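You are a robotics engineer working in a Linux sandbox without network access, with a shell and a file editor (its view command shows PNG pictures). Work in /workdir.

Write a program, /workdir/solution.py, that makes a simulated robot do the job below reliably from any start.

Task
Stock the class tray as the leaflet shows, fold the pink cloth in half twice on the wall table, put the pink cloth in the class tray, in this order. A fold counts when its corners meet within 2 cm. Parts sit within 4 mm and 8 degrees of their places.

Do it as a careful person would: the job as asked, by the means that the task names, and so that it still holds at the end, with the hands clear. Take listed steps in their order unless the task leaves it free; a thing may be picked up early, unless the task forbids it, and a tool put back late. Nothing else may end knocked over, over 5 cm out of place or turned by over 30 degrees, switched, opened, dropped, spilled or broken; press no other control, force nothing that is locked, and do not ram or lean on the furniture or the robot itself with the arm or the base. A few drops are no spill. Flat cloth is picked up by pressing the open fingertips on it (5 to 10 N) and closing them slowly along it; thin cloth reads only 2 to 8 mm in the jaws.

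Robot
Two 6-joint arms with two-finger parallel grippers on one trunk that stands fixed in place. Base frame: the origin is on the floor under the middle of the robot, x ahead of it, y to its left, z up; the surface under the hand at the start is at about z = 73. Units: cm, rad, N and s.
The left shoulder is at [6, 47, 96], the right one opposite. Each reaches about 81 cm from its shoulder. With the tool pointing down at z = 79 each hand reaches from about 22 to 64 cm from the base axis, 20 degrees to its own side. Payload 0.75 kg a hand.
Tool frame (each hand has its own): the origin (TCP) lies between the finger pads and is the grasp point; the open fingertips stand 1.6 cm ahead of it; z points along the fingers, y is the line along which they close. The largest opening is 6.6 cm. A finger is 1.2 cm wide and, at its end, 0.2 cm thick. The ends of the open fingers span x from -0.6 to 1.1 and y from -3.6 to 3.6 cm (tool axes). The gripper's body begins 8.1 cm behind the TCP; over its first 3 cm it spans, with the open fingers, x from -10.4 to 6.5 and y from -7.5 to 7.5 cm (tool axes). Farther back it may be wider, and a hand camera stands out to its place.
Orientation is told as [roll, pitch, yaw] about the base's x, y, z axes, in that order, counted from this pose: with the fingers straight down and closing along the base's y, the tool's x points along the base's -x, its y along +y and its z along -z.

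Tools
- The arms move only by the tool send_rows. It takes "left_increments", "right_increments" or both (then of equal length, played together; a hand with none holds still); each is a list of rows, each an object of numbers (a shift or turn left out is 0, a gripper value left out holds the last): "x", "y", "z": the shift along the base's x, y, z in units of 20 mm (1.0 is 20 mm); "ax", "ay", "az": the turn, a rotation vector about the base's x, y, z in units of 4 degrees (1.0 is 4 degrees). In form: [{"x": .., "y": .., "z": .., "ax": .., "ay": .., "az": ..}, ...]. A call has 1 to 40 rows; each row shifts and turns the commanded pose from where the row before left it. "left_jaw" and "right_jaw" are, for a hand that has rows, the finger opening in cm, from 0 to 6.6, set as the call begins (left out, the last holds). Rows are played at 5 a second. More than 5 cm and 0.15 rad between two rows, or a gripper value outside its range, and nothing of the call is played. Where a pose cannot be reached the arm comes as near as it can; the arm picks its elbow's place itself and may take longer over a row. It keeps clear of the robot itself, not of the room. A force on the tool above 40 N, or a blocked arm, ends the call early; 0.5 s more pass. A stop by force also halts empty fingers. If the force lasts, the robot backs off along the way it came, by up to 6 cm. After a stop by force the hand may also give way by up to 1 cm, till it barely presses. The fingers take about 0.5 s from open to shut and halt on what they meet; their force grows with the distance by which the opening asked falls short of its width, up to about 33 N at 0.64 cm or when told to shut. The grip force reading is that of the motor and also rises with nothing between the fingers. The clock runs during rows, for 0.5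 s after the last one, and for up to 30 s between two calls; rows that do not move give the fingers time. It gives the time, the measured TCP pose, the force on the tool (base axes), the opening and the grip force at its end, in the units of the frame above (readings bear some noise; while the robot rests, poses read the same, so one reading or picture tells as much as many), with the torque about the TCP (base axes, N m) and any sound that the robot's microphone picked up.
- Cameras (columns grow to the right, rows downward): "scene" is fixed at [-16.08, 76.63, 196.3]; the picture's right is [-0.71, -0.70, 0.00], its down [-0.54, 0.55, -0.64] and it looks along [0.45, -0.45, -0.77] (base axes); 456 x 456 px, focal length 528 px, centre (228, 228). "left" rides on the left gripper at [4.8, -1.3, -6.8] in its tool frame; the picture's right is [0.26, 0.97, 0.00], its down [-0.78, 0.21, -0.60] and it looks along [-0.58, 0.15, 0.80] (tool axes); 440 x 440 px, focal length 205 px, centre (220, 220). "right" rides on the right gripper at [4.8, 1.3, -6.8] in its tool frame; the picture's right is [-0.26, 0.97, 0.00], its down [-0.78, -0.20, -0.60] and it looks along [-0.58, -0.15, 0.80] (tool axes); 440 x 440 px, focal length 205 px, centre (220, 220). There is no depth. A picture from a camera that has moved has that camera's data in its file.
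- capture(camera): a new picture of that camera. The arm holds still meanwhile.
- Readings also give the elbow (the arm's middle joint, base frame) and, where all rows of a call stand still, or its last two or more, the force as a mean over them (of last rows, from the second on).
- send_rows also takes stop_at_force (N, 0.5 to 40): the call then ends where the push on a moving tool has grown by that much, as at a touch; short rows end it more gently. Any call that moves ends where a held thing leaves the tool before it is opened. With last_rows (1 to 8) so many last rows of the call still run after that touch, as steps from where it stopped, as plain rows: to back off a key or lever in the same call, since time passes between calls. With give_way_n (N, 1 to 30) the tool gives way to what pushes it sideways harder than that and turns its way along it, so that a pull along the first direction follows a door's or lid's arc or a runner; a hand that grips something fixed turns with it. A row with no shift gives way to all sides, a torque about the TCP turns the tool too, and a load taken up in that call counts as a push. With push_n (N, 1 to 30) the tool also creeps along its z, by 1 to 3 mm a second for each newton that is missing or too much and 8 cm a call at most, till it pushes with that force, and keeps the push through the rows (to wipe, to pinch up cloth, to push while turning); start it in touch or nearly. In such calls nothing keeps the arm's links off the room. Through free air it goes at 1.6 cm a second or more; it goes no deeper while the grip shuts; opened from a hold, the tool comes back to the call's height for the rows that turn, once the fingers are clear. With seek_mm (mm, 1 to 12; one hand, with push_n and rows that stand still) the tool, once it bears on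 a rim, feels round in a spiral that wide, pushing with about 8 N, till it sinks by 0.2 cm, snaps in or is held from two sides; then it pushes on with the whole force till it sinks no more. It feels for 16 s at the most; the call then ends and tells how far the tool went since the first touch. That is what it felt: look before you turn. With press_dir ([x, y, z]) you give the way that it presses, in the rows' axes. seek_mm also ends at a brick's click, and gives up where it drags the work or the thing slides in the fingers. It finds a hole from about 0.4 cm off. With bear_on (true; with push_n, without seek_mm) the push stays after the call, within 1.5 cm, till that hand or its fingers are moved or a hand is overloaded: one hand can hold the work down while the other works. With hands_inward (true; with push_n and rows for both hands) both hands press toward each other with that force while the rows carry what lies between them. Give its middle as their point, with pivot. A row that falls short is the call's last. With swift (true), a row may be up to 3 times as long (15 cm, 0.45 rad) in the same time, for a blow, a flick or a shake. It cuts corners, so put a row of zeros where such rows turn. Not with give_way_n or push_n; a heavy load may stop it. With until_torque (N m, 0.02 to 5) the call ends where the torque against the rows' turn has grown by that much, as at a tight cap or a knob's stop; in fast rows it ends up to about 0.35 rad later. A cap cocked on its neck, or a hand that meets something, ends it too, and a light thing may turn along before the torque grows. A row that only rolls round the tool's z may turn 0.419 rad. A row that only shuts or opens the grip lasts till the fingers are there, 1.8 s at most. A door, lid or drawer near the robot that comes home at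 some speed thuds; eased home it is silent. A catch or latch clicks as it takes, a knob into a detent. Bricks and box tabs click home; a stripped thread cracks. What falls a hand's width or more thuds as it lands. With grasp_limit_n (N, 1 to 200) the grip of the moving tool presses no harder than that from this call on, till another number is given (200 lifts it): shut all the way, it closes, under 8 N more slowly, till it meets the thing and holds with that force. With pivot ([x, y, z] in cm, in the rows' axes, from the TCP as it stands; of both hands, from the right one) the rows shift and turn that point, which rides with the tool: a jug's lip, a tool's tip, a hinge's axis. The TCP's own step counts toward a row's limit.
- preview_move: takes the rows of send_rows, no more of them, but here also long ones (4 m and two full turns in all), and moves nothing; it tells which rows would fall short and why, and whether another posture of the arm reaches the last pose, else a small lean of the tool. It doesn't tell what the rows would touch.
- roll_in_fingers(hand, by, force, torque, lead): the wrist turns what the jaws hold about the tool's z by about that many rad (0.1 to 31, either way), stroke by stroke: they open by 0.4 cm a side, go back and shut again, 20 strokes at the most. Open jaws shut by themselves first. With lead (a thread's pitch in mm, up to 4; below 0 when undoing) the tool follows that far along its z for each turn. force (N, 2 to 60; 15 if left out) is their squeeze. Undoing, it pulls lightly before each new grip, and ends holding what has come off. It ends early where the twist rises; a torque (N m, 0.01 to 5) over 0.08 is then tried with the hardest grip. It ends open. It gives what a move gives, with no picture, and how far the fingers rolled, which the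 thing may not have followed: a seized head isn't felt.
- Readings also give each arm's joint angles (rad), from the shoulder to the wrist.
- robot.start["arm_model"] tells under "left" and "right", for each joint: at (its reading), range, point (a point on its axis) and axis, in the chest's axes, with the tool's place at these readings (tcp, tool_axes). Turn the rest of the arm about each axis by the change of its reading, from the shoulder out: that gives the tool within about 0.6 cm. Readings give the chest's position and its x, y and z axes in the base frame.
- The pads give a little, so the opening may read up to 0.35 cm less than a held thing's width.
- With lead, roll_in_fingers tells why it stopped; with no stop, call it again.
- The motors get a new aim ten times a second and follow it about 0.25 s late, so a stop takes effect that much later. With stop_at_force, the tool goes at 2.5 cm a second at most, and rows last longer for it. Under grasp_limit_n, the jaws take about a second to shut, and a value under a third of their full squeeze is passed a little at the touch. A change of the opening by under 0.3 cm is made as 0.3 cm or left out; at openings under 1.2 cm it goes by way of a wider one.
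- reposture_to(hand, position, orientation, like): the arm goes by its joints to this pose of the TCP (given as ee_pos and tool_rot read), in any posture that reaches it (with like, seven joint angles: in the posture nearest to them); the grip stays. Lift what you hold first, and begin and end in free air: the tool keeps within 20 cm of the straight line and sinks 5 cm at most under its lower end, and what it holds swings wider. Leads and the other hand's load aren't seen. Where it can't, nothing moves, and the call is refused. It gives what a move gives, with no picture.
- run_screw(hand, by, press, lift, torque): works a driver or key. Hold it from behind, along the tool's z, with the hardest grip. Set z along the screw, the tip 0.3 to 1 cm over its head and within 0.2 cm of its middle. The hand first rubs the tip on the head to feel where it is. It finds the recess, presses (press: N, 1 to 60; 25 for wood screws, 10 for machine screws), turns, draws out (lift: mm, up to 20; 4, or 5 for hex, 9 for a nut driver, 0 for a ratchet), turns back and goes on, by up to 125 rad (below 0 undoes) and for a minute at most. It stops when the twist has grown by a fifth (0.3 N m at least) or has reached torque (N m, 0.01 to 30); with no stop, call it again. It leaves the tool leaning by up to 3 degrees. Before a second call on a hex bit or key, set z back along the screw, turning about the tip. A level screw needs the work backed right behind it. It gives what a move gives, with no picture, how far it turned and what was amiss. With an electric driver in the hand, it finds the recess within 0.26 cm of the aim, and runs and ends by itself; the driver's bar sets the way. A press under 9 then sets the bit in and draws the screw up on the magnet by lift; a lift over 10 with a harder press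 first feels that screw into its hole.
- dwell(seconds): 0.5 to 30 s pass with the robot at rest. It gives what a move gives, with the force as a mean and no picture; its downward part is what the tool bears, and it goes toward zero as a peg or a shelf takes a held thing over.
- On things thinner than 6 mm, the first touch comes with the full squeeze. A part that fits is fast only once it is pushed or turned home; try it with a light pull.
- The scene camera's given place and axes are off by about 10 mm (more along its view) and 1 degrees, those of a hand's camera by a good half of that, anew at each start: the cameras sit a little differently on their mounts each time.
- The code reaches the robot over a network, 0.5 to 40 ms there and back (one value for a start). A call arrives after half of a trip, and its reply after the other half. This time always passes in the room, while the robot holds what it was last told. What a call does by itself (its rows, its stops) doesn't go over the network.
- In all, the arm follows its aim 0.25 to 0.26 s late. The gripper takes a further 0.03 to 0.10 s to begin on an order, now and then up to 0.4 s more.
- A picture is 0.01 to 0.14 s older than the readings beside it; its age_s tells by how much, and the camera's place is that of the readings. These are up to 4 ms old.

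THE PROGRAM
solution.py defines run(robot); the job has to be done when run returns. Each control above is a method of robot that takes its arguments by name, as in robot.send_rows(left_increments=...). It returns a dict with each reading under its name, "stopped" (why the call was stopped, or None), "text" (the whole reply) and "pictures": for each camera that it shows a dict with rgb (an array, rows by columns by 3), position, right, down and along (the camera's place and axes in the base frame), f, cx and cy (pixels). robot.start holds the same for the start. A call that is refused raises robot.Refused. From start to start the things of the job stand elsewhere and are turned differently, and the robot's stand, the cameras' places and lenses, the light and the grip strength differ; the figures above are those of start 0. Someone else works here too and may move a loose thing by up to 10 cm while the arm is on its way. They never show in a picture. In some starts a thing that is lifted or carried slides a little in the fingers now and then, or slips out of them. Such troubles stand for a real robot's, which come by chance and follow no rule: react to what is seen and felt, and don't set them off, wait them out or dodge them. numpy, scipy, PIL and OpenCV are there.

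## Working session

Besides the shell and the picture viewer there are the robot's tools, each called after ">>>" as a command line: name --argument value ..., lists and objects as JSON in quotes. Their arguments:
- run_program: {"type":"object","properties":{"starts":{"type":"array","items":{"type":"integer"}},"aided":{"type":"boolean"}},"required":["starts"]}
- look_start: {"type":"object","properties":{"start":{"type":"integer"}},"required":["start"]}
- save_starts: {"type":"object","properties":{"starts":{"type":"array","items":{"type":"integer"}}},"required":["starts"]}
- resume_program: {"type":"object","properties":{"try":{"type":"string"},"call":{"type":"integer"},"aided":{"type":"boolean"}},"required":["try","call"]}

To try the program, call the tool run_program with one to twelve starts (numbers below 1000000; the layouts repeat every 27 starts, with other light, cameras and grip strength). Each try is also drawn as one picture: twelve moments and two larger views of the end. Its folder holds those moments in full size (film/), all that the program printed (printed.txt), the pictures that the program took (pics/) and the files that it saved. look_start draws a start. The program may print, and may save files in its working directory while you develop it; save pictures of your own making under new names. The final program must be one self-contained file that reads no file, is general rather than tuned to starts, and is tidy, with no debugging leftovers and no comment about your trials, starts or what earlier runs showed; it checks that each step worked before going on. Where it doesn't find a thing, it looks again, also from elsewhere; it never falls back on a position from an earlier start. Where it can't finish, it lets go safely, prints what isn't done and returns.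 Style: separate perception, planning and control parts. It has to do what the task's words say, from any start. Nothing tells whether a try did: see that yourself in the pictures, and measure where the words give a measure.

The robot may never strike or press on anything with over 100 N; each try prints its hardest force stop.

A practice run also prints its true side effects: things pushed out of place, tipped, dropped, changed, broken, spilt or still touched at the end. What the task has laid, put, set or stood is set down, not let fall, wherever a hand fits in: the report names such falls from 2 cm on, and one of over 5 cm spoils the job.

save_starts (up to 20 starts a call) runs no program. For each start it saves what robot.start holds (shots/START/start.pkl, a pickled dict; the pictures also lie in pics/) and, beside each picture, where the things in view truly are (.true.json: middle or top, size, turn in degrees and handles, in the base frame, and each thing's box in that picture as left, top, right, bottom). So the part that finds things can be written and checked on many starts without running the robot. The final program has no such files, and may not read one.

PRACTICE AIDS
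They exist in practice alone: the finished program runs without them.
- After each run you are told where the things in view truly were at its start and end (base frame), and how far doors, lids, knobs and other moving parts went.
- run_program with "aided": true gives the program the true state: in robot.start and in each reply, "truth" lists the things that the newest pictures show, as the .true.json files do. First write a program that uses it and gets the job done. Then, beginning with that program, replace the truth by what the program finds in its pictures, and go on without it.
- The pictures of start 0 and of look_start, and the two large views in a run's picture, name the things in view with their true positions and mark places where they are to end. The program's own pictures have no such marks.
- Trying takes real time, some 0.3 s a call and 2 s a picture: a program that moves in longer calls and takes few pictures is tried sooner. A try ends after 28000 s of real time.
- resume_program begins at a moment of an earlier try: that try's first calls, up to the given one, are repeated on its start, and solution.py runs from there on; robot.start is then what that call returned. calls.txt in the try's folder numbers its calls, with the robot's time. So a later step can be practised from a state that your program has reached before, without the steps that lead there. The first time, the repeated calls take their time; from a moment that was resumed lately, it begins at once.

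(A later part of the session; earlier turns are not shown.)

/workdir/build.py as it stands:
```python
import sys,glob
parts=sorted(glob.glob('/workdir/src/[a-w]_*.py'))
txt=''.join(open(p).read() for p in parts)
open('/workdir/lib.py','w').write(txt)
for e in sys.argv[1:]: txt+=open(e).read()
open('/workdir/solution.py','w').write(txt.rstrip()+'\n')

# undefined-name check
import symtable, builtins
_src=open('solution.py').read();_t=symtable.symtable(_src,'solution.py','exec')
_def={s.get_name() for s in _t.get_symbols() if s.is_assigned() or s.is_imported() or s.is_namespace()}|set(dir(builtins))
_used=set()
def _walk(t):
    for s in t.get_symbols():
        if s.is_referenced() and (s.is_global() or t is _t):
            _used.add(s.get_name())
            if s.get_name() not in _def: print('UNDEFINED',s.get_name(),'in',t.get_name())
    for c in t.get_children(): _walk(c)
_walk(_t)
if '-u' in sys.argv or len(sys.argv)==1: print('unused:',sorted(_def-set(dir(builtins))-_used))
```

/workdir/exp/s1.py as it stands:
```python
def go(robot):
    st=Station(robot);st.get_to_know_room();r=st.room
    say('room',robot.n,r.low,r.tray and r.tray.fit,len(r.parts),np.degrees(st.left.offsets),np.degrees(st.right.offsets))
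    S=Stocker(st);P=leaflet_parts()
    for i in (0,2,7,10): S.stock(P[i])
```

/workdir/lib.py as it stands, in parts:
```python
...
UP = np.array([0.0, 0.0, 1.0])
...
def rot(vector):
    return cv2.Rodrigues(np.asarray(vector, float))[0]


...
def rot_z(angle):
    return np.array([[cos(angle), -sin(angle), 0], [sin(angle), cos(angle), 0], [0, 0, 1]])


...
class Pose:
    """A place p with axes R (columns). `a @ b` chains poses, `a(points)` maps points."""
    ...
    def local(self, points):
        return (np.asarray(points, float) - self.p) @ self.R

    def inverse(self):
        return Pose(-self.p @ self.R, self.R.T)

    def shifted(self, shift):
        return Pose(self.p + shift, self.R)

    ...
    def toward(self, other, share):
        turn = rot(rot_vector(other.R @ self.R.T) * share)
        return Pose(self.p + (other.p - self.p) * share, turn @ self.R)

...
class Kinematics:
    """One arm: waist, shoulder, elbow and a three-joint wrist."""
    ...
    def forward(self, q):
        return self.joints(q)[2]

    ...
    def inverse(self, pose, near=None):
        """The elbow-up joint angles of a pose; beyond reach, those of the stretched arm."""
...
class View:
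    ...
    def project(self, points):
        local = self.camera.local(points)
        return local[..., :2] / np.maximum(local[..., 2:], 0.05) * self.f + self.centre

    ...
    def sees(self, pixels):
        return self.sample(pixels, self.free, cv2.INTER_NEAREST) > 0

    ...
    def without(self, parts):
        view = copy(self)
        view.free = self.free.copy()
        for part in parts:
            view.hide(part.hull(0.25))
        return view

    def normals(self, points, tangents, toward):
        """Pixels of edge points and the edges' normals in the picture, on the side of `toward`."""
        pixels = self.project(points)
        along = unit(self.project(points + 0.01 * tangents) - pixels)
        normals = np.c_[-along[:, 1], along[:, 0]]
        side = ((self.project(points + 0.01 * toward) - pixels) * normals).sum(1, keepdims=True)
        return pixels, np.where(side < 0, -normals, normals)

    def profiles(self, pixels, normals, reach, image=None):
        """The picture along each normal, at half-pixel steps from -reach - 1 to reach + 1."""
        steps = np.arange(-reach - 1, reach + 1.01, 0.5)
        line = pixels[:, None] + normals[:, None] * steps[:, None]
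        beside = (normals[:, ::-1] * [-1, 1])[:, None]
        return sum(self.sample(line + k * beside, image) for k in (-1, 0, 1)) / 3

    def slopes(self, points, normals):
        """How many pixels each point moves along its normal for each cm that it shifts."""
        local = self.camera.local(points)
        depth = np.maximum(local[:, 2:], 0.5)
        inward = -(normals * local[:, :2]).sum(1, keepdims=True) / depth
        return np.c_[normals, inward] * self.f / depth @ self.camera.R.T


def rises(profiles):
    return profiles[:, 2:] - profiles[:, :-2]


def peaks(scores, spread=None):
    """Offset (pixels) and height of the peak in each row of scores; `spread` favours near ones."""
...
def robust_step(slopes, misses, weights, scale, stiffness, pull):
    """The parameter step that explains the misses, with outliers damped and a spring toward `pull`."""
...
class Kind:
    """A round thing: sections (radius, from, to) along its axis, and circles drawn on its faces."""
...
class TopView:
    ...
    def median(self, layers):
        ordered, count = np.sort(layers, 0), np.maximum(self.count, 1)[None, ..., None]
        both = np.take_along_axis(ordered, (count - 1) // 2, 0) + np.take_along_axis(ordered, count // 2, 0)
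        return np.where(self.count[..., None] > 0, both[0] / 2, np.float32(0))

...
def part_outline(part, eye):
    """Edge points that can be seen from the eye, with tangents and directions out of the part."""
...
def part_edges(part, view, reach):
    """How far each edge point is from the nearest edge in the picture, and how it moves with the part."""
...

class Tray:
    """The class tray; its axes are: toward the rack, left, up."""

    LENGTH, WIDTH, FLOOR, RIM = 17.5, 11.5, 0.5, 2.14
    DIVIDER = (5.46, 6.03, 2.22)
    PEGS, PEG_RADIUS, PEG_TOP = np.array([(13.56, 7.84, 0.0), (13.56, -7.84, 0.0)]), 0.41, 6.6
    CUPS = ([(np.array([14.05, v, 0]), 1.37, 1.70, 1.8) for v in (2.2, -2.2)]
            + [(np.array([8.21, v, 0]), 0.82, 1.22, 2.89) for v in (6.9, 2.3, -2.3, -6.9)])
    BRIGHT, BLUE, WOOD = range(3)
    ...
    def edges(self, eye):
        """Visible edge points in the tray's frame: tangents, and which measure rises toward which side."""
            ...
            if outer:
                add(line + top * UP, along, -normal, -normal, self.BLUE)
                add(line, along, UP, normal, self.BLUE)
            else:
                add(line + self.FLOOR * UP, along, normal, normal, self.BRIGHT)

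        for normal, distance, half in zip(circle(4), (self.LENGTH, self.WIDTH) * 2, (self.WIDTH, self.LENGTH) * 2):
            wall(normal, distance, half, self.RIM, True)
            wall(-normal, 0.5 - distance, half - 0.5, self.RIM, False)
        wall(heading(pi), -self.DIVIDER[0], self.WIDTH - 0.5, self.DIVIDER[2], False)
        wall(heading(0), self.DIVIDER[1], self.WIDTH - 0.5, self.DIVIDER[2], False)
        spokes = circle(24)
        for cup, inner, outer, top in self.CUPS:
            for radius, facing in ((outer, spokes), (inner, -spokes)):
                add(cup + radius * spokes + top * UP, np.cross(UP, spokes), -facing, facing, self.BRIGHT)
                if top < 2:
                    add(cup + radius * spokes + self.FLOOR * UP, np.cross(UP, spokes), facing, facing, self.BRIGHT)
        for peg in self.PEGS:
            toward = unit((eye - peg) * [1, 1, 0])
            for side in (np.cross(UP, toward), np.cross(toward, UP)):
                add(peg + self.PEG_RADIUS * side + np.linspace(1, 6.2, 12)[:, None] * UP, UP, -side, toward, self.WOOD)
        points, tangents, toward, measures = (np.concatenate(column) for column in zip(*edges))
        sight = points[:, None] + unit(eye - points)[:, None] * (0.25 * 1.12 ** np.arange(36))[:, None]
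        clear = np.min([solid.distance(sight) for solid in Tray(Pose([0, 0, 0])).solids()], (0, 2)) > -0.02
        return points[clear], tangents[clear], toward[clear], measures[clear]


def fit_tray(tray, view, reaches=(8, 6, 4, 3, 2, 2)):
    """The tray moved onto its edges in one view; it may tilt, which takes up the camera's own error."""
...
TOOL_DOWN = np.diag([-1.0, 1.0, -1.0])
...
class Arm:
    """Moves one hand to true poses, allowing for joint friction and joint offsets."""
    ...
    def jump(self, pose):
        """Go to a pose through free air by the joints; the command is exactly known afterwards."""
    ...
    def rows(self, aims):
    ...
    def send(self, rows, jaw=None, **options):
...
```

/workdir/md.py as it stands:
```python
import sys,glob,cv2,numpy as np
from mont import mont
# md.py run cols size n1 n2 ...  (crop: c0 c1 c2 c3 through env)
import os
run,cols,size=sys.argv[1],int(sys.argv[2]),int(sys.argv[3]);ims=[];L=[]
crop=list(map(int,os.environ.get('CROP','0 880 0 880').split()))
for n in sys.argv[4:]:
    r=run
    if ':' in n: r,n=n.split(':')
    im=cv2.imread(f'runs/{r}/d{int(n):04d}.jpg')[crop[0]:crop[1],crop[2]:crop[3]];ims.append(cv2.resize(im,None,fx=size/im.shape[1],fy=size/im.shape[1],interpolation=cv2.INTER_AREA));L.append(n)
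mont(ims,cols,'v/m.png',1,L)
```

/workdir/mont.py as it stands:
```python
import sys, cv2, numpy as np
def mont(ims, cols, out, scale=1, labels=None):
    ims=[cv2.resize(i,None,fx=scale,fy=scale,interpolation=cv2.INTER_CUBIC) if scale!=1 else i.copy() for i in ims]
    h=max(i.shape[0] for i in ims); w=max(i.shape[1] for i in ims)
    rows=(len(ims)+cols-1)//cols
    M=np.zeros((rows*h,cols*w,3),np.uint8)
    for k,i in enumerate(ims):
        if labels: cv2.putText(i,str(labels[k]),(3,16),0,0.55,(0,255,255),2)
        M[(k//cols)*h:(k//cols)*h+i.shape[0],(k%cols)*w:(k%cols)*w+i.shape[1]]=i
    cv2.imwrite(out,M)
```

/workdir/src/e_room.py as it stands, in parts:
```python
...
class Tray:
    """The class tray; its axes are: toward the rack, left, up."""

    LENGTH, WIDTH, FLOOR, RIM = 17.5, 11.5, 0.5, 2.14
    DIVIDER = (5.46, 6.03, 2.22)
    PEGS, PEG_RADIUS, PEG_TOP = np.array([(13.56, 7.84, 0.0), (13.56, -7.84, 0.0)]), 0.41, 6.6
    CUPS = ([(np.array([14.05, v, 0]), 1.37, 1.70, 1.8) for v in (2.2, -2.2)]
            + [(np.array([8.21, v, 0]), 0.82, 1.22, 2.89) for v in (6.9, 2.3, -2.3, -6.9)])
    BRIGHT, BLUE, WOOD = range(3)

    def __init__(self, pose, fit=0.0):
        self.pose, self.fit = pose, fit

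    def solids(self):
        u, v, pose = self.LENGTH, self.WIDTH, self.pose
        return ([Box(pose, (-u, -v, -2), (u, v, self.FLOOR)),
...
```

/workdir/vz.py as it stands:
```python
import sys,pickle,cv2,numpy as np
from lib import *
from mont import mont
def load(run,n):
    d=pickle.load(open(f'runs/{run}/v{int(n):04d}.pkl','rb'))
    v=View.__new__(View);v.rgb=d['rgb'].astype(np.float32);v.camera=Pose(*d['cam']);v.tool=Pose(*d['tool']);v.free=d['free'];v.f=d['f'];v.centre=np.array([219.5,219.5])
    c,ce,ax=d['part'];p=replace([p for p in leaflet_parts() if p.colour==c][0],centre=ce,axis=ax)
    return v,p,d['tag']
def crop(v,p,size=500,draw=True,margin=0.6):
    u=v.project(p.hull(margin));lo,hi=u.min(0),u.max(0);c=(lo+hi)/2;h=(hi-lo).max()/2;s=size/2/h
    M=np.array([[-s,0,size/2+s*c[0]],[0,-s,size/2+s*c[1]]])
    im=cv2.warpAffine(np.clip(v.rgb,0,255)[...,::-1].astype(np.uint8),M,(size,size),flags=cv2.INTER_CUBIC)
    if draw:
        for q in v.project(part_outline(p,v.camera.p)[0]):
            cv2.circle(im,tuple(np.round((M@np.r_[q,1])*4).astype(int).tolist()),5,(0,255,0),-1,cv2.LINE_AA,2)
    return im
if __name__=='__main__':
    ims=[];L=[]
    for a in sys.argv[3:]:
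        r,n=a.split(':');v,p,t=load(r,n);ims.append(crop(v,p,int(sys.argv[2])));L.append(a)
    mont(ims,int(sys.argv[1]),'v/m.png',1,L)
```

View /workdir/v/m.png

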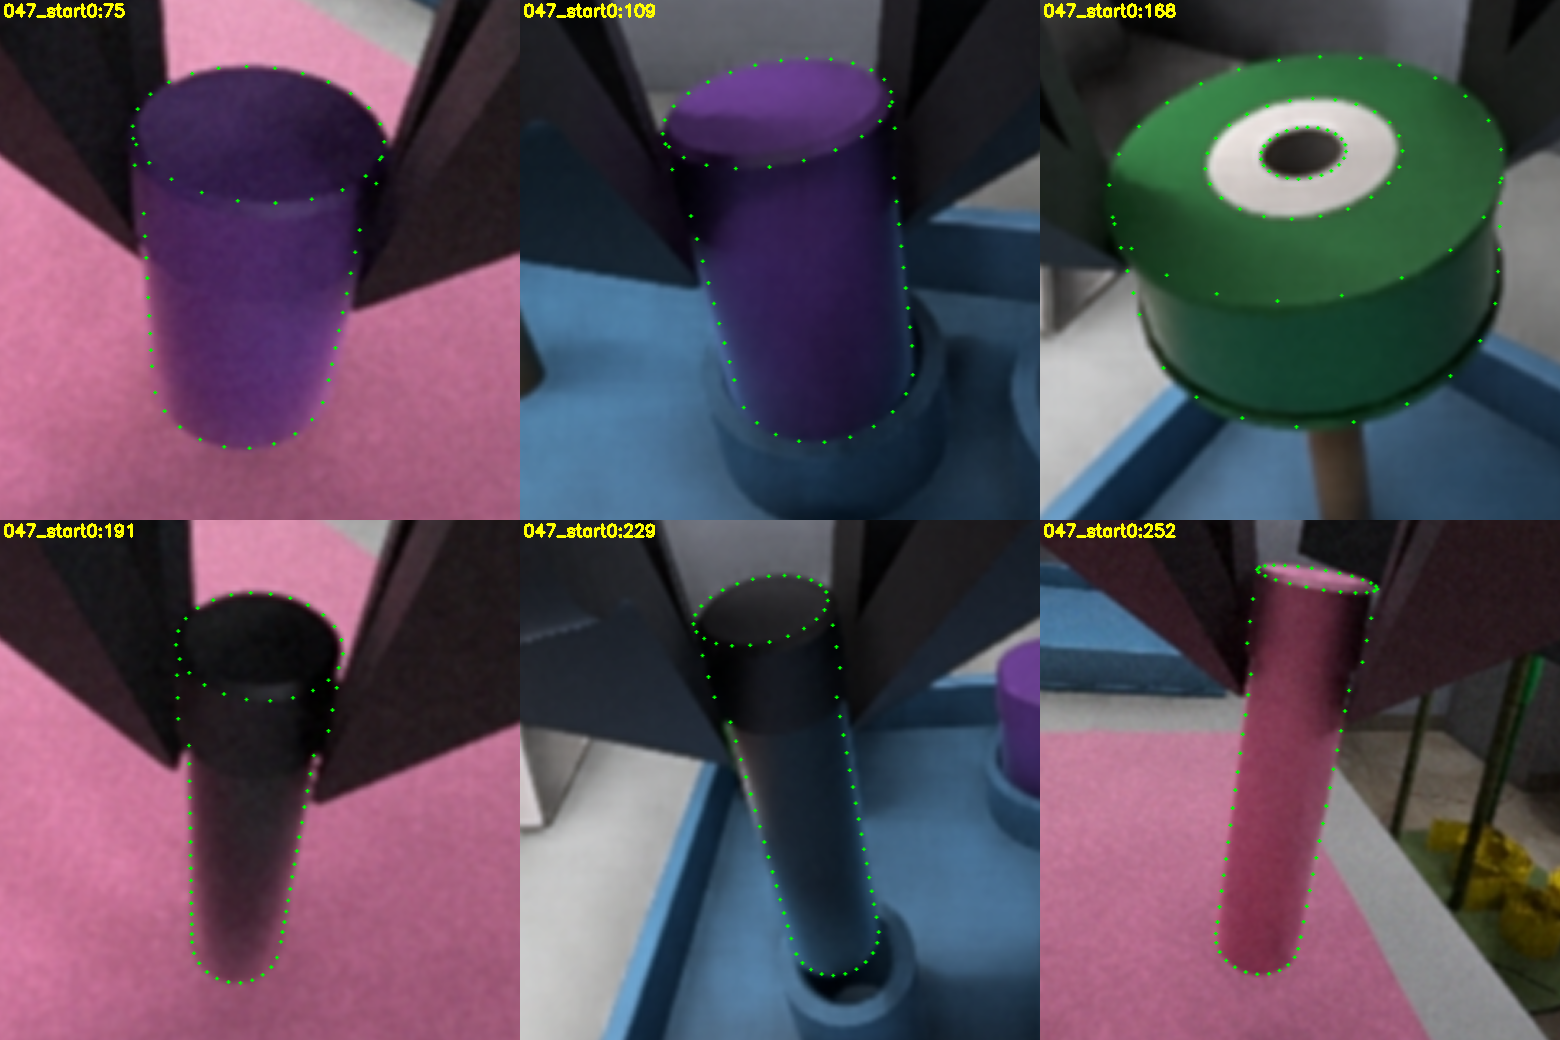

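```bash
cd /workdir && python -c "
import json;d=json.load(open('shots/0/pics/000_scene.true.json'));print(d.keys())
T=[v for v in d.values() if isinstance(v,list)][0]
for t in T: print(str(t)[:330])" | sed -n '1,3p;8p;12p'; grep -h width runs/047_start*/out.txt | tr '\n' ' '
```

```text
dict_keys(['time_s', 'things'])
{'name': 'class tray', 'centre': [53.4, -29.7, 76.4], 'size': [23.0, 35.0, 6.8], 'yaw': -93.0, 'tilt': 0, 'foot_top_z': [73.0, 79.8], 'box': [232, 136, 354, 230]}
{'name': 'ribbon spool', 'centre': [43.7, 37.9, 74.5], 'size': [4.6, 4.4, 1.8], 'yaw': 152.0, 'tilt': 0, 'foot_top_z': [73.6, 75.4], 'box': [145, 318, 164, 338]}
{'name': 'stamen tube', 'centre': [35.3, 34.2, 76.4], 'size': [1.8, 1.8, 6.8], 'yaw': -33.0, 'tilt': 0, 'foot_top_z': [73.0, 79.8], 'box': [183, 325, 191, 344]}
{'name': 'tint pot', 'centre': [57.7, 36.3, 75.7], 'size': [2.7, 2.7, 4.2], 'yaw': -70.0, 'tilt': 0, 'foot_top_z': [73.6, 77.8], 'box': [118, 282, 130, 298]}
  width 2.51 33.30   width 2.54 32.50   width 4.28 32.80   width 4.43 32.70   seek [ 0.58  0.23 -0.37] t: 194.1 left_ee_pos: [35.84, 42.13, 98.12] left_tool_rot: [0.026, -0.011, -0.244] left_contact_force: [-1.3, 0.7, -0.5] left_mean force: [2.86, -0.62, -0.97] left_torque: [-0.1, -0.06, 0.01] left_width: 6.6 left_gripper_force: 0.1 left_joint angles: [0.178, -0.157, 0.0, 2.014, -0.026, 1.272, -0.059   width 1.64 32.60   width 1.64 32.40   seek [-0.23 -0.09 -1.46] t: 268.0 left_ee_pos: [35.81, 42.26, 97.95] left_tool_rot: [0.028, -0.005, -0.246] left_contact_force: [-0.5, 0.7, -0.3] left_mean force: [2.55, -0.74, -1.01] left_torque: [-0.07, -0.08, 0.02] left_width: 3.94 left_gripper_force: 0.0 left_joint angles: [0.175, -0.154, 0.0, 2.016, -0.028, 1.272, -0.0   width 1.64 32.80   width 0.00 26.00   width 2.46 22.00   width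 2.51 21.70   width 4.50 22.20   width 4.42 21.30   seek [ 0.15  0.09 -1.33] t: 186.2 left_ee_pos: [35.8, 41.6, 98.09] left_tool_rot: [-0.054, -0.007, -0.19] left_contact_force: [5.2, -0.8, 3.3] left_mean force: [3.4, -0.22, -0.92] left_torque: [0.04, 0.33, -0.01] left_width: 6.6 left_gripper_force: 0.0 left_joint angles: [0.143, -0.15, 0.0, 2.009, 0.058, 1.279, -0.063] left   width 1.67 22.40   width 1.49 21.70   seek [ 1.23  0.43 -2.38] t: 273.5 left_ee_pos: [35.77, 41.81, 97.74] left_tool_rot: [-0.047, -0.002, -0.194] left_contact_force: [2.4, -0.5, -0.7] left_mean force: [2.27, -0.29, -0.79] left_torque: [0.02, 0.0, 0.03] left_width: 3.88 left_gripper_force: 0.0 left_joint angles: [0.141, -0.145, 0.0, 2.016, 0.049, 1.272, -0.066]   width 1.67 22.00   width 1.66 22.00   width 2.46 32.90   width 2.50 33.20   seek [1.   0.3  0.52] t: 138.5 left_ee_pos: [36.37, 42.24, 98.12] left_tool_rot: [0.037, -0.026, -0.162] left_contact_force: [2.0, -0.2, -1.0] left_mean force: [2.47, -0.56, -0.7] left_torque: [0.04, -0.02, 0.02] left_width: 4.76 left_gripper_force: 0.1 left_joint angles: [0.18, -0.15, 0.0, 2.007, -0.04, 1.258, 0.03] lef 
```

```bash
cd /workdir && cat > t11.py <<'EOF'
import glob,re
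from vz import *
np.set_printoptions(precision=3,suppress=True,linewidth=170)
items={}
for f in sorted(glob.glob('runs/047_start*/v*.pkl')):
    r,n=re.findall(r'runs/(.*)/v(\d+)',f)[0];v,p,t=load(r,n)
    if t in('held','sight') : items.setdefault(p.kind.name,[]).append((r,n,v,p,t))
def mk(kind,g):
    if kind.name=='tube': return Kind('tube',((g[0],-3.4,2.0),(g[1],2.0,3.4)))
    if kind.name=='pot': return Kind('pot',((g[0],-2.1,0.9),(g[1],0.9,2.1)))
    return Kind('spool',((2.25,-g[2],g[2]),),(g[0],g[1]))
for name,g0 in(('tube',[0.82,0.85]),('pot',[1.3,1.33]),('spool',[1.15,0.5,0.9])):
    print(name)
    for r,n,v,p,t in items[name]:
        if name=='tube' and r=='047_start0' and int(n)>255: continue
        g=np.array(g0);q=replace(p,kind=mk(p.kind,g))
        for reach in (4,3,2,2,2,2):
            pts,tan,out=part_outline(q,v.camera.p);px,nm=v.normals(pts,tan,out);seen=v.sees(px)
            S,m,w=part_edges(q,v,reach)
            cols=[]
            for k in range(len(g)):
                e=np.zeros(len(g));e[k]=1e-4;p2=part_outline(replace(q,kind=mk(p.kind,g+e)),v.camera.p)[0]
                cols.append(((v.project(p2)-px)*nm).sum(1)[seen]/1e-4)
            S=np.c_[S,np.array(cols).T]
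            st=robust_step(S,m,w,reach/4,[.5,.5,.5,150,150,5]+[3]*len(g),np.zeros(6+len(g)))
            g=g+st[6:];q=replace(q,kind=mk(p.kind,g),centre=q.centre+st[:3],axis=rot(st[3:6])@q.axis)
        print(r[-3:],n,t,p.colour,g,'shift',q.centre-p.centre,'res',round(np.median(abs(m-S@st)),2),'dist',round(norm(q.centre-v.camera.p),1))
EOF
python t11.py | cut -c1-130 | awk '/^(tube|pot|spool)/{print;next} NR%2==0'
```

```text
tube
rt0 0179 sight black [0.717 0.879] shift [-0.139  0.024  0.205] res 0.34 dist 12.9
rt0 0191 held black [0.781 0.782] shift [-0.022  0.018  0.108] res 0.15 dist 10.0
rt0 0200 sight black [0.772 0.899] shift [-0.014 -0.011  0.019] res 0.17 dist 12.6
rt0 0212 held black [0.756 0.887] shift [-0.088 -0.022  0.068] res 0.25 dist 10.7
rt0 0221 held black [0.757 0.904] shift [-0.04  -0.014  0.021] res 0.29 dist 10.7
rt0 0229 held black [0.762 0.899] shift [-0.034 -0.012  0.021] res 0.33 dist 10.7
rt0 0242 sight pink [0.803 0.887] shift [-0.066  0.008  0.047] res 0.25 dist 10.8
rt3 0162 sight black [0.742 0.874] shift [-0.149  0.033  0.221] res 0.21 dist 12.9
rt3 0173 held black [0.829 0.884] shift [ 0.087 -0.071 -0.101] res 0.16 dist 10.8
rt3 0182 sight black [0.749 0.884] shift [-0.077 -0.087  0.136] res 0.21 dist 12.5
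rt3 0191 held black [0.727 0.919] shift [-0.112 -0.021  0.051] res 0.28 dist 10.0
rt3 0199 held black [0.719 0.892] shift [-0.095 -0.037  0.058] res 0.26 dist 9.8
rt3 0207 held black [0.857 0.947] shift [ 0.094  0.091 -0.047] res 0.49 dist 9.2
rt3 0220 sight pink [0.751 0.889] shift [-0.114  0.026  0.073] res 0.25 dist 11.2
rt3 0237 sight pink [0.746 0.894] shift [-0.078 -0.112  0.172] res 0.58 dist 14.0
rt3 0247 held pink [0.864 0.891] shift [ 0.166 -0.001 -0.097] res 0.19 dist 10.9
rt3 0254 held pink [0.822 0.83 ] shift [ 0.081 -0.029 -0.029] res 0.1 dist 10.6
rt3 0262 held pink [0.842 0.855] shift [ 0.128 -0.031 -0.082] res 0.19 dist 10.7
pot
rt0 0067 sight purple [1.294 1.362] shift [ 0.051 -0.001 -0.057] res 0.17 dist 11.3
rt0 0082 sight purple [1.184 1.319] shift [-0.17  -0.125  0.284] res 0.16 dist 14.8
rt0 0091 held purple [1.291 1.352] shift [ 0.022  0.013 -0.014] res 0.08 dist 9.5
rt0 0101 held purple [1.139 1.276] shift [-0.23  -0.034  0.105] res 0.24 dist 8.6
rt0 0109 held purple [1.311 1.356] shift [ 0.057  0.036 -0.036] res 0.25 dist 9.5
rt3 0063 sight purple [1.207 1.314] shift [-0.132  0.1    0.331] res 0.35 dist 14.9
rt3 0072 held purple [1.166 1.3  ] shift [-0.125  0.176  0.173] res 0.36 dist 9.2
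rt3 0081 sight purple [1.213 1.332] shift [-0.081 -0.102  0.117] res 0.17 dist 11.4
rt3 0090 held purple [1.28  1.332] shift [-0.011 -0.005  0.006] res 0.38 dist 9.5
rt3 0099 held purple [1.297 1.338] shift [ 0.028  0.02  -0.013] res 0.36 dist 9.5
rt3 0107 held purple [1.217 1.313] shift [-0.129 -0.079  0.083] res 0.44 dist 9.1
rt4 0065 sight purple [1.237 1.337] shift [-0.087 -0.032  0.056] res 0.26 dist 11.3
rt4 0080 sight purple [1.175 1.322] shift [-0.104 -0.204  0.279] res 0.16 dist 14.5
rt4 0088 held purple [1.286 1.348] shift [ 0.013  0.005 -0.008] res 0.08 dist 9.5
rt4 0095 held purple [1.295 1.352] shift [ 0.01   0.016 -0.007] res 0.17 dist 9.3
rt4 0103 held purple [1.24  1.335] shift [-0.079 -0.022  0.041] res 0.32 dist 8.3
spool
rt0 0125 sight green [1.096 0.465 0.886] shift [-0.02   0.006  0.06 ] res 0.13 dist 10.8
rt0 0138 sight green [1.097 0.46  0.885] shift [-0.028 -0.02   0.099] res 0.13 dist 15.9
rt0 0146 held green [1.093 0.464 0.899] shift [-0.079 -0.057  0.078] res 0.1 dist 9.4
rt0 0156 held green [1.09  0.465 0.897] shift [-0.037 -0.029  0.05 ] res 0.09 dist 9.4
rt0 0164 held green [1.09  0.463 0.895] shift [-0.037 -0.027  0.052] res 0.11 dist 9.4
rt3 0117 sight green [1.089 0.472 0.884] shift [-0.028  0.006  0.087] res 0.07 dist 15.1
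rt3 0126 held green [1.091 0.478 0.898] shift [-0.011  0.014  0.025] res 0.08 dist 9.0
rt3 0135 sight green [1.099 0.449 0.847] shift [-0.068  0.011  0.112] res 0.2 dist 10.9
rt3 0145 held green [1.101 0.442 0.91 ] shift [-0.019  0.004  0.004] res 0.12 dist 9.2
rt3 0154 held green [1.096 0.441 0.906] shift [-0.012 -0.014  0.013] res 0.12 dist 9.1
rt4 0120 sight green [0.689 0.683 0.915] shift [-1.037  0.427  0.538] res 1.12 dist 9.7
```

```bash
cd /workdir && cat > exp/j1.py <<'EOF'
def go(robot):
    a=Arm(robot,'right');log=[]
    p0=a.pose
    def rec(tag): log.append((tag,a.aim.copy(),a.q.copy(),np.array(a.reply['right_joint angles'])[[0,1,3,4,5,6]],a.force.copy(),a.read.p.copy()))
    def st(ds,tag,hold=0):
        a.send(a.rows([a.aim+np.radians([d,0,0,0,0,0]) for d in ds])+[{}]*hold);rec(tag)
    a.jump(p0.shifted(5*UP));rec('jump')
    a.send(a.rows([a.aim+np.radians([0.3,1.2,0,0,0,0])]));rec('mid')
    for k in range(5): a.send([{}]);rec('zero')
    for s in (0.002,0.02,0.06):
        for k in range(7): st([s],f'{s}')
    for k in range(7): st(np.arange(1,6)*0.04,'5x.04')
    for k in range(7): st([-0.3,-0.32,-0.322],'ease')
    for k in range(7): st([0.3],'hold',4)
    pickle.dump(log,open('log.pkl','wb'))
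EOF
python build.py exp/dbg.py exp/j1.py
```

```text
(no output)
```

>>> resume_program --try "047_start0" --call 150

```text
start 0: the program ran to its end; ended at 216 s after 49 calls; force stops 0; side effects: class spool0 is still touched; picture: runs/050_start0/film.png
truly, at the start (base frame, cm): class tray middle [53.4, -29.7, 76.4], turned -93.0 degrees; ribbon spool middle [43.7, 37.9, 74.5], turned 152.0 degrees; ribbon spool middle [48.1, 51.1, 74.2], turned -62.0 degrees; ribbon spool middle [45.3, 25.8, 73.9], turned 90.0 degrees; ribbon spool middle [36.4, 48.5, 74.4], turned -161.0 degrees; ribbon spool middle [73.2, 49.2, 73.9], turned -35.0 degrees; stamen tube middle [35.3, 34.2, 76.4], turned -33.0 degrees; stamen tube middle [38.0, 26.5, 73.9], turned 175.0 degrees; stamen tube middle [51.9, 33.8, 77.0], turned -110.0 degrees; stamen tube middle [72.5, 34.0, 76.4], turned -66.0 degrees; tint pot middle [57.7, 36.3, 75.7], turned -70.0 degrees; tint pot middle [59.5, 43.9, 75.7], turned 123.0 degrees; pink cloth middle [49.1, 2.8, 73.1], its own corners [[35.4, 19.5, 73.1], [35.0, -13.7, 73.1], [62.6, -13.5, 73.1], [63.2, 18.7, 73.1]], 98% lying open; wall table top [56.0, 5.0, 73.0], turned -90.0 degrees; class tray top [47.6, -29.4, 73.5], turned -93.0 degrees
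truly, at the end (base frame, cm): class tray middle [53.4, -29.7, 76.4], turned -93.0 degrees; ribbon spool middle [66.2, -20.6, 86.6], turned 133.0 degrees; ribbon spool middle [48.1, 51.1, 74.2], turned -62.0 degrees; ribbon spool middle [45.3, 25.8, 73.9], turned 90.0 degrees; ribbon spool middle [36.4, 48.5, 74.4], turned -161.0 degrees; ribbon spool middle [73.2, 49.2, 73.9], turned -35.0 degrees; stamen tube middle [35.3, 34.2, 76.4], turned -33.0 degrees; stamen tube middle [38.0, 26.5, 73.9], turned 175.0 degrees; stamen tube middle [51.9, 33.8, 77.0], turned -110.0 degrees; stamen tube middle [72.5, 34.0, 76.4], turned -66.0 degrees; tint pot middle [67.4, -28.2, 75.9], turned -116.0 degrees; tint pot middle [59.5, 43.9, 75.7], turned 123.0 degrees; pink cloth middle [49.1, 2.8, 73.1], its own corners [[35.4, 19.7, 73.1], [34.9, -13.7, 73.1], [62.6, -13.4, 73.1], [63.2, 18.7, 73.1]], 98% lying open; wall table top [56.0, 5.0, 73.0], turned -90.0 degrees; class tray top [47.6, -29.5, 73.5], turned -93.0 degrees; leaflet middle [72.6, 7.3, 87.7], turned -88.0 degrees
```

```bash
cd /workdir && cat runs/050_start0/out.txt; python -c "
import pickle,numpy as np
np.set_printoptions(precision=2,suppress=True,linewidth=170)
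L=pickle.load(open('runs/050_start0/log.pkl','rb'))
for t,a,q,r,f,p in L:
    if t=='jump': q0=q;r0=r;a0=a
    print(f'{t:5s}','lag',np.degrees(a-q)[0].round(2),np.degrees(a-r)[1:],f[0])
"
```

```text
end 49 216.40 111.36 0.35
jump  lag -0.05 [-3.11 -1.25  0.02  0.44 -0.05] 1.5
mid   lag 0.11 [-1.85  0.18  0.24 -0.47 -0.11] 1.9
zero  lag 0.1 [-1.85  0.18  0.24 -0.47 -0.11] 0.8
zero  lag 0.09 [-1.85  0.18  0.24 -0.47 -0.11] 1.0
zero  lag 0.09 [-1.85  0.18  0.24 -0.47 -0.11] -0.2
zero  lag 0.08 [-1.85  0.18  0.24 -0.47 -0.11] 1.1
zero  lag 0.07 [-1.85  0.18  0.24 -0.47 -0.11] 1.2
0.002 lag 0.07 [-1.85  0.18  0.24 -0.47 -0.11] 1.3
0.002 lag 0.06 [-1.85  0.18  0.24 -0.47 -0.11] 0.4
0.002 lag 0.02 [-1.85  0.18  0.24 -0.47 -0.11] 1.3
0.002 lag 0.03 [-1.85  0.18  0.24 -0.47 -0.11] 1.2
0.002 lag 0.02 [-1.85  0.18  0.24 -0.47 -0.11] 1.2
0.002 lag 0.03 [-1.85  0.18  0.24 -0.47 -0.11] 1.3
0.002 lag 0.02 [-1.85  0.18  0.24 -0.47 -0.11] 1.3
0.02  lag 0.04 [-1.85  0.18  0.24 -0.47 -0.11] 0.8
0.02  lag 0.05 [-1.85  0.18  0.24 -0.47 -0.11] 0.3
0.02  lag 0.09 [-1.85  0.18  0.24 -0.47 -0.11] 2.0
0.02  lag 0.09 [-1.85 -0.34  0.24 -0.24 -0.05] 12.7
0.02  lag 0.14 [-1.85 -0.62  0.24 -0.07 -0.05] 17.2
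0.02  lag 0.14 [-1.85 -0.62  0.24 -0.07 -0.05] 16.6
0.02  lag 0.15 [-1.85 -0.74  0.24 -0.07 -0.05] 16.0
0.06  lag 0.11 [-1.85 -0.74  0.24 -0.07 -0.05] 13.5
0.06  lag 0.16 [-1.85 -0.74  0.24  0.04 -0.05] 13.3
0.06  lag 0.11 [-1.85 -0.74  0.24  0.04 -0.05] 16.7
0.06  lag 0.12 [-1.73 -0.85  0.24  0.04 -0.05] -0.7
0.06  lag 0.05 [-1.73 -0.74  0.24  0.04 -0.11] 16.1
0.06  lag 0.1 [-1.73 -0.85  0.24  0.04 -0.11] 15.7
0.06  lag 0.12 [-1.73 -1.54  0.02  0.44  0.35] -2.0
5x.04 lag 0.12 [-1.73 -1.42  0.13  0.33 -0.11] 20.0
5x.04 lag 0.2 [-1.73 -1.25  0.13  0.27 -0.05] -5.9
5x.04 lag 0.24 [-1.73 -1.25  0.13  0.27 -0.05] 6.3
5x.04 lag 0.3 [-1.73 -1.54  0.02  0.33  0.18] 20.7
5x.04 lag 0.25 [-1.62 -2.23  0.02  0.85  0.18] 8.6
5x.04 lag 0.29 [-1.62 -0.91  0.02 -0.07  0.18] -9.6
5x.04 lag 0.35 [-1.5  -0.62  0.02 -0.13  0.06] -12.8
ease  lag 0.02 [-1.62 -0.74  0.02 -0.13  0.06] 8.6
ease  lag -0.13 [-1.5  -0.85  0.13 -0.13  0.06] 2.2
ease  lag -0.06 [-1.5  -0.85  0.13 -0.13  0.06] -7.0
ease  lag -0.07 [-1.5  -1.71  0.13  0.62  0.18] -9.7
ease  lag -0.02 [-1.5  -1.71  0.02  0.56  0.46] 1.2
ease  lag -0.01 [-1.5  -2.34  0.02  0.96  0.46] 21.8
ease  lag -0.08 [-1.45 -1.54 -0.04  0.33  0.35] -9.9
hold  lag 0.19 [-1.5  -2.11 -0.04  0.73  0.29] 20.0
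hold  lag 0.23 [-1.45 -2.63 -0.04  0.96  0.29] 22.4
hold  lag 0.27 [-1.45 -3.43 -0.04  1.53  0.46] 23.5
hold  lag 0.21 [-1.33 -2.8   0.02  1.36  0.46] 15.6
hold  lag 0.28 [-1.33 -2.34  0.02  0.73  0.46] -7.7
hold  lag 0.19 [-1.33 -2.23  0.02  0.73  0.18] 14.6
hold  lag 0.18 [-1.33 -2.34  0.02  0.73  0.18] 14.5
```

```bash
cd /workdir && cat > t12.py <<'EOF'
import pickle
from lib import *
np.set_printoptions(precision=2,suppress=True,linewidth=170)
K=Kinematics('right')
L=pickle.load(open('runs/050_start0/log.pkl','rb'))
obs=np.array([np.degrees(r-a) for t,a,q,r,f,p in L])
def quant(a,s,t):
    P=K.forward(a);e=Rotation.from_matrix(P.R@TOOL_DOWN).as_euler('xyz')
    if t: e=np.round(e/t)*t
    return np.degrees(K.inverse(Pose(np.round(P.p/s)*s,Rotation.from_euler('xyz',e).as_matrix()@TOOL_DOWN),a)-a)
for s in (0.02,0.05,0.1,0.2):
  for t in (0,0.001,0.01):
    pr=np.array([quant(l[1],s,t) for l in L])
    print(s,t,np.corrcoef(np.diff(pr[:,2]),np.diff(obs[:,2]))[0,1].round(2),np.corrcoef(pr[:,2],obs[:,2])[0,1].round(2),np.corrcoef(pr[:,2],[l[4][0] for l in L])[0,1].round(2))
for l in L[12:30]:
    P=K.forward(l[1]);print(np.round(P.p,3),np.round(Rotation.from_matrix(P.R@TOOL_DOWN).as_euler('xyz'),4).tolist(),np.degrees(l[3]-l[1])[2].round(2),l[4])
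EOF
python t12.py; ls runs/050_start0; sed -n '170,173p' runs/050_start0/calls.txt
```

```text
0.02 0 -0.15 -0.05 0.05
0.02 0.001 -0.16 0.03 0.15
0.02 0.01 0.16 -0.19 -0.14
0.05 0 -0.07 -0.18 -0.24
0.05 0.001 -0.08 -0.15 -0.2
0.05 0.01 0.11 -0.28 -0.32
0.1 0 0.04 0.28 0.3
0.1 0.001 0.04 0.29 0.31
0.1 0.01 0.12 0.2 0.22
0.2 0 -0.06 -0.55 -0.23
0.2 0.001 -0.06 -0.55 -0.23
0.2 0.01 0.01 -0.53 -0.25
[ 67.46 -22.1   91.19] [-0.0376, -0.4619, 0.9027] -0.18 [ 1.3 -0.7 -1. ]
[ 67.46 -22.1   91.19] [-0.0376, -0.4619, 0.9028] -0.18 [ 1.3  0.2 -0.7]
[ 67.45 -22.08  91.19] [-0.0376, -0.4619, 0.9031] -0.18 [ 0.8 -0.5  0. ]
[ 67.44 -22.06  91.19] [-0.0376, -0.4619, 0.9035] -0.18 [ 0.3 -0.8 -0.3]
[ 67.43 -22.04  91.19] [-0.0376, -0.4619, 0.9038] -0.18 [ 2.   0.5 -0.8]
[ 67.42 -22.02  91.19] [-0.0376, -0.4619, 0.9042] 0.34 [12.7  3.9  1.5]
[ 67.42 -21.99  91.19] [-0.0376, -0.4619, 0.9045] 0.62 [17.2  3.9  2.5]
[ 67.41 -21.97  91.19] [-0.0376, -0.4619, 0.9049] 0.62 [16.6  5.6  1.9]
[ 67.4  -21.95  91.19] [-0.0376, -0.4619, 0.9052] 0.74 [16.   5.2  1.4]
[ 67.37 -21.89  91.19] [-0.0376, -0.4619, 0.9062] 0.74 [13.5  3.5  0.4]
[ 67.35 -21.82  91.19] [-0.0376, -0.4619, 0.9073] 0.74 [13.3  4.3  1.2]
[ 67.32 -21.76  91.19] [-0.0376, -0.4619, 0.9083] 0.74 [16.7  4.4  0.7]
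[ 67.29 -21.69  91.19] [-0.0376, -0.4619, 0.9094] 0.85 [-0.7 -1.5 -2.2]
[ 67.27 -21.63  91.19] [-0.0376, -0.4619, 0.9104] 0.74 [16.1  4.7  0.7]
[ 67.24 -21.57  91.19] [-0.0376, -0.4619, 0.9115] 0.85 [15.7  4.7  0.8]
[ 67.21 -21.5   91.19] [-0.0376, -0.4619, 0.9125] 1.54 [-2.  -0.8 -3.3]
[ 67.12 -21.29  91.19] [-0.0376, -0.4619, 0.916] 1.42 [20.   6.8  1.4]
[ 67.03 -21.07  91.19] [-0.0376, -0.4619, 0.9195] 1.25 [-5.9 -2.1 -4.4]
calls.txt
film
film.png
log.pkl
out.txt
printed.txt
solution.py
170 181.4 s send_rows
171 182.2 s send_rows
172 182.9 s send_rows
173 183.6 s send_rows
```

```bash
cd /workdir && cat > t13.py <<'EOF'
import glob,re,inspect
from vz import *
import lib
np.set_printoptions(precision=3,suppress=True,linewidth=170)
names='L W floor rim wall d0 d1 dtop pu pv pr cu cv cri cro ctop su sv1 sv2 sri sro stop'.split()
g=np.array([17.5,11.5,.5,2.14,.5,5.46,6.03,2.22,13.56,7.84,.41,14.05,2.2,1.37,1.7,1.8,8.21,6.9,2.3,.82,1.22,2.89])
src=inspect.getsource(Tray).replace('0.5 - distance','self.WALL - distance').replace('return points[clear], tangents[clear], toward[clear], measures[clear]','return points,tangents,toward,measures,clear').replace('class Tray:','class T2:')
exec(src)
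def mk(g):
    d=dict(zip(names,g));t=T2(None);t.LENGTH,t.WIDTH,t.FLOOR,t.RIM,t.WALL=g[:5];t.DIVIDER=g[5:8];t.PEGS=np.array([(g[8],g[9],0),(g[8],-g[9],0)]);t.PEG_RADIUS=g[10]
    t.CUPS=[(np.array([d['cu'],s*d['cv'],0]),d['cri'],d['cro'],d['ctop']) for s in(1,-1)]+[(np.array([d['su'],v,0]),d['sri'],d['sro'],d['stop']) for v in(d['sv1'],d['sv2'],-d['sv2'],-d['sv1'])]
    return t
TR={'0':([53.4,-29.7],-93)}
import json
V=[]
for s in (0,3,4):
    T=[t for t in json.load(open(f'shots/{s}/pics/000_scene.true.json'))['things'] if t['name']=='class tray'][0]
    for f in sorted(glob.glob(f'runs/047_start{s}/v*.pkl')):
        r,n=re.findall(r'runs/(.*)/v(\d+)',f)[0];v,p,t=load(r,n)
        if p.centre[1]>-12: continue
        v=v.without([p]);tr=Tray(Pose([*T['centre'][:2],73],rot_z(radians(T['yaw']+90))))
        for _ in range(2): tr=fit_tray(tr,v,(20,14,10,8,6,4,3,2,2))
        if tr.fit>0.5: V.append([v,tr.pose,r,n,tr.fit])
print(len(V),np.mean([x[4] for x in V]))
for it in range(5):
    N=np.eye(len(g))*4;B=np.zeros(len(g));F=[];keep=[]
    for x in V:
        v,pose=x[:2];eye=pose.local(v.camera.p);loc,tan,tow,me,clear=mk(g).edges(eye)
        bright=v.rgb.mean(2);level=cv2.GaussianBlur(bright,(0,0),3);blue=(v.rgb[...,2]-v.rgb[...,0])/(level+20);image=np.dstack([bright/(level+10),blue,-blue])
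        P=pose(loc);px,nm=v.normals(P,tan@pose.R.T,tow@pose.R.T);seen=clear&v.sees(px)&(v.camera.local(P)[:,2]>2)
        cols=[]
        for k in range(len(g)):
            e=np.zeros(len(g));e[k]=-1e-5;l2=mk(g+e).edges(eye)[0]
            cols.append(((v.project(pose(l2))-px)*nm).sum(1)[seen]/-1e-5 if len(l2)==len(loc) else np.zeros(seen.sum()))
        G=np.array(cols).T;P,px,nm,me=P[seen],px[seen],nm[seen],me[seen]
        reach=4 if it<2 else 2
        m,s=peaks(rises(v.profiles(px,nm,reach,image)[np.arange(len(me)),:,me]),reach);w=np.clip((s-.02)/.08,0,1)
        S=v.slopes(P,nm);S=np.c_[S,np.cross(P-pose.p,S)];F.append(np.mean((abs(m)<.7)&(w>.3)))
        w=w/(1+(m/(reach/2.5))**2)
        A=np.linalg.inv(S.T@(S*w[:,None])+np.eye(6)*1e-3);C=S.T@(G*w[:,None]);b=S.T@(w*m)
        N+=G.T@(G*w[:,None])-C.T@A@C;B+=G.T@(w*m)-C.T@A@b;keep.append((A,C,b))
    for k in(2,17): N[k,k]+=1e8
    d=np.linalg.solve(N,B);g=g+d
    for x,(A,C,b) in zip(V,keep):
        s=A@(b-C@d);x[1]=Pose(x[1].p+s[:3],rot(s[3:])@x[1].R)
    print(np.mean(F).round(3),flush=True)
print({n:round(float(a),2) for n,a in zip(names,g)})
EOF
sed -i 's/        clear = np.min(\[solid.distance(sight)/        clear = np.min([solid.distance(sight)/' lib.py; time OMP_NUM_THREADS=1 python t13.py
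```

```text
53 0.7126514905189117
0.711
0.778
0.779
0.78
0.779
{'L': 17.49, 'W': 11.44, 'floor': 0.5, 'rim': 2.05, 'wall': 0.48, 'd0': 5.48, 'd1': 6.11, 'dtop': 2.22, 'pu': 13.54, 'pv': 7.79, 'pr': 0.41, 'cu': 14.03, 'cv': 2.19, 'cri': 1.33, 'cro': 1.72, 'ctop': 1.83, 'su': 8.26, 'sv1': 6.9, 'sv2': 2.3, 'sri': 0.82, 'sro': 1.21, 'stop': 2.76}
real	1m27.120s
user	1m26.848s
sys	0m0.208s
```

```bash
cd /workdir && python - <<'EOF'
import re
s=open('src/e_room.py').read()
s=s.replace('''    LENGTH, WIDTH, FLOOR, RIM = 17.5, 11.5, 0.5, 2.14
    DIVIDER = (5.46, 6.03, 2.22)
    PEGS, PEG_RADIUS, PEG_TOP = np.array([(13.56, 7.84, 0.0), (13.56, -7.84, 0.0)]), 0.41, 6.6
    CUPS = ([(np.array([14.05, v, 0]), 1.37, 1.70, 1.8) for v in (2.2, -2.2)]
            + [(np.array([8.21, v, 0]), 0.82, 1.22, 2.89) for v in (6.9, 2.3, -2.3, -6.9)])''','''    LENGTH, WIDTH, FLOOR, RIM = 17.5, 11.45, 0.5, 2.05
    DIVIDER = (5.48, 6.11, 2.22)
    PEGS, PEG_RADIUS, PEG_TOP = np.array([(13.54, 7.8, 0.0), (13.54, -7.8, 0.0)]), 0.41, 6.8
    CUPS = ([(np.array([14.03, v, 0]), 1.33, 1.72, 1.83) for v in (2.19, -2.19)]
            + [(np.array([8.26, v, 0]), 0.82, 1.21, 2.76) for v in (6.9, 2.3, -2.3, -6.9)])''')
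open('src/e_room.py','w').write(s)
EOF
python build.py exp/dbg.py exp/s1.py; cat > t14.py <<'EOF'
from vz import *
import json
ims=[]
for s,n,k in((0,91,0),(0,121,0),(0,121,1),(3,107,1),(0,207,1),(0,238,0)):
    T=[t for t in json.load(open(f'shots/{s}/pics/000_scene.true.json'))['things'] if t['name']=='class tray'][0]
    v,p,t=load(f'047_start{s}',n);v=v.without([p]);tr=Tray(Pose([*T['centre'][:2],73],rot_z(radians(T['yaw']+90))))
    for _ in range(2): tr=fit_tray(tr,v,(20,14,10,8,6,4,3,2,2))
    q=replace(p,kind=Kind('peg',((0.41,-3.15,3.15),)),centre=tr.pose(Tray.PEGS[k]+3.65*UP),axis=tr.pose.R[:,2])
    ims.append(crop(v,q,500));print(tr.fit)
mont(ims,3,'v/m.png',1,['']*6)
EOF
python t14.py
```

```text
0.8372093023255814
0.8648648648648649
0.8648648648648649
0.743801652892562
0.8355555555555556
0.7533039647577092
```

View /workdir/v/m.png

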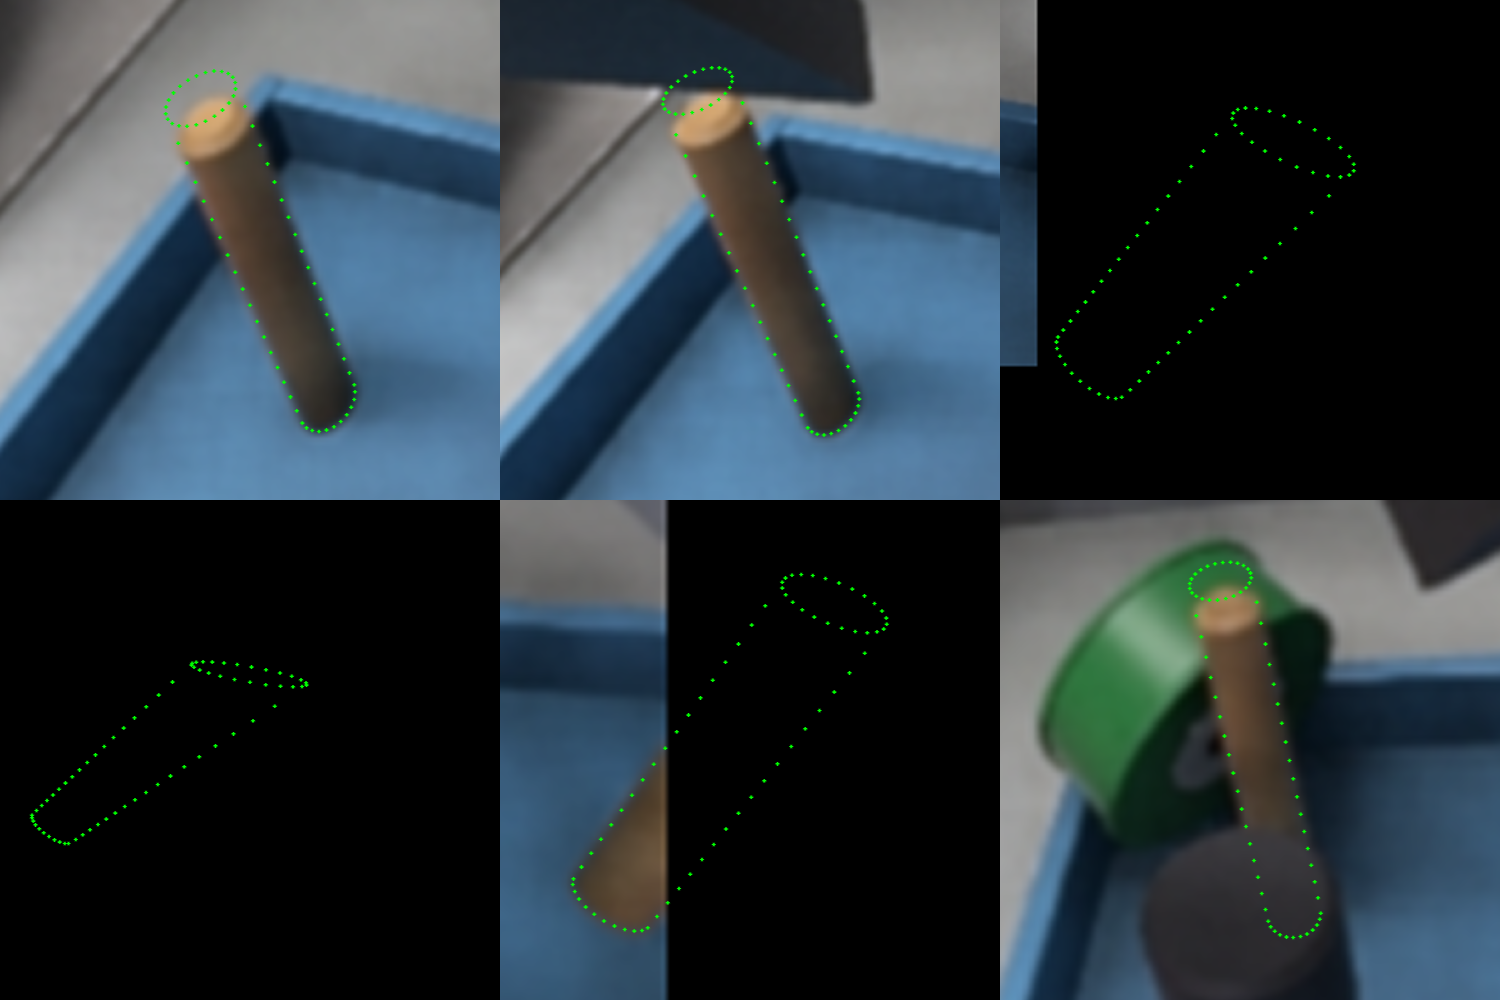

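```bash
cd /workdir && grep -n -A9 "pick left green" runs/047_start3/out.txt | cut -c1-150; grep -A3 "pick right green" runs/047_start3/out.txt >/dev/null; ls runs/047_start3/d0*.jpg | sed 's/.*d0//;s/.jpg//' | tr '\n' ' '; python md.py 047_start3 4 380 126 133 135 173 180 230 237 239
```

```text
30:pick left green spool [50.93 30.36 74.33] cost 0.6 lean 14 az -20 open 6.6
31-  117 sight [50.86 30.39 74.58] fit 0.82 true-est [ 0.24 -0.09 -0.08] 0
32-  119 sight [50.83 30.39 74.51] fit 0.77 true-est [ 0.27 -0.09 -0.01] 0
33-  at [ 0.05 -0.04  0.02]
34-  width 4.50 22.20
35-  126 held [36.6  -0.29 76.5 ] fit 0.72 [-0.09 -0.02 -0.01] 0.91 [ 0.42 -0.02  1.35] true-est [ 0.4  -0.11 -0.1 ] 0
36-  down [-0.01 -0.07  0.03] [ 0.9 -1.9  6.1]
37-pick right green spool [36.74 -0.08 74.05] cost 7.8 lean 35 az 0 open 6.6
38-  133 sight [36.74 -0.13 74.01] fit 0.77 true-est [ 0.36 -0.07 -0.01] 0
39-  135 sight [36.75 -0.17 73.95] fit 0.70 true-est [ 0.35 -0.03  0.05] 0
063 065 072 079 081 087 090 095 099 103 107 115 117 119 126 133 135 140 145 150 154 160 162 164 173 180 182 189 191 196 199 203 207 216 218 220 230 237 239 247 249 254 258 262 266 274 
```

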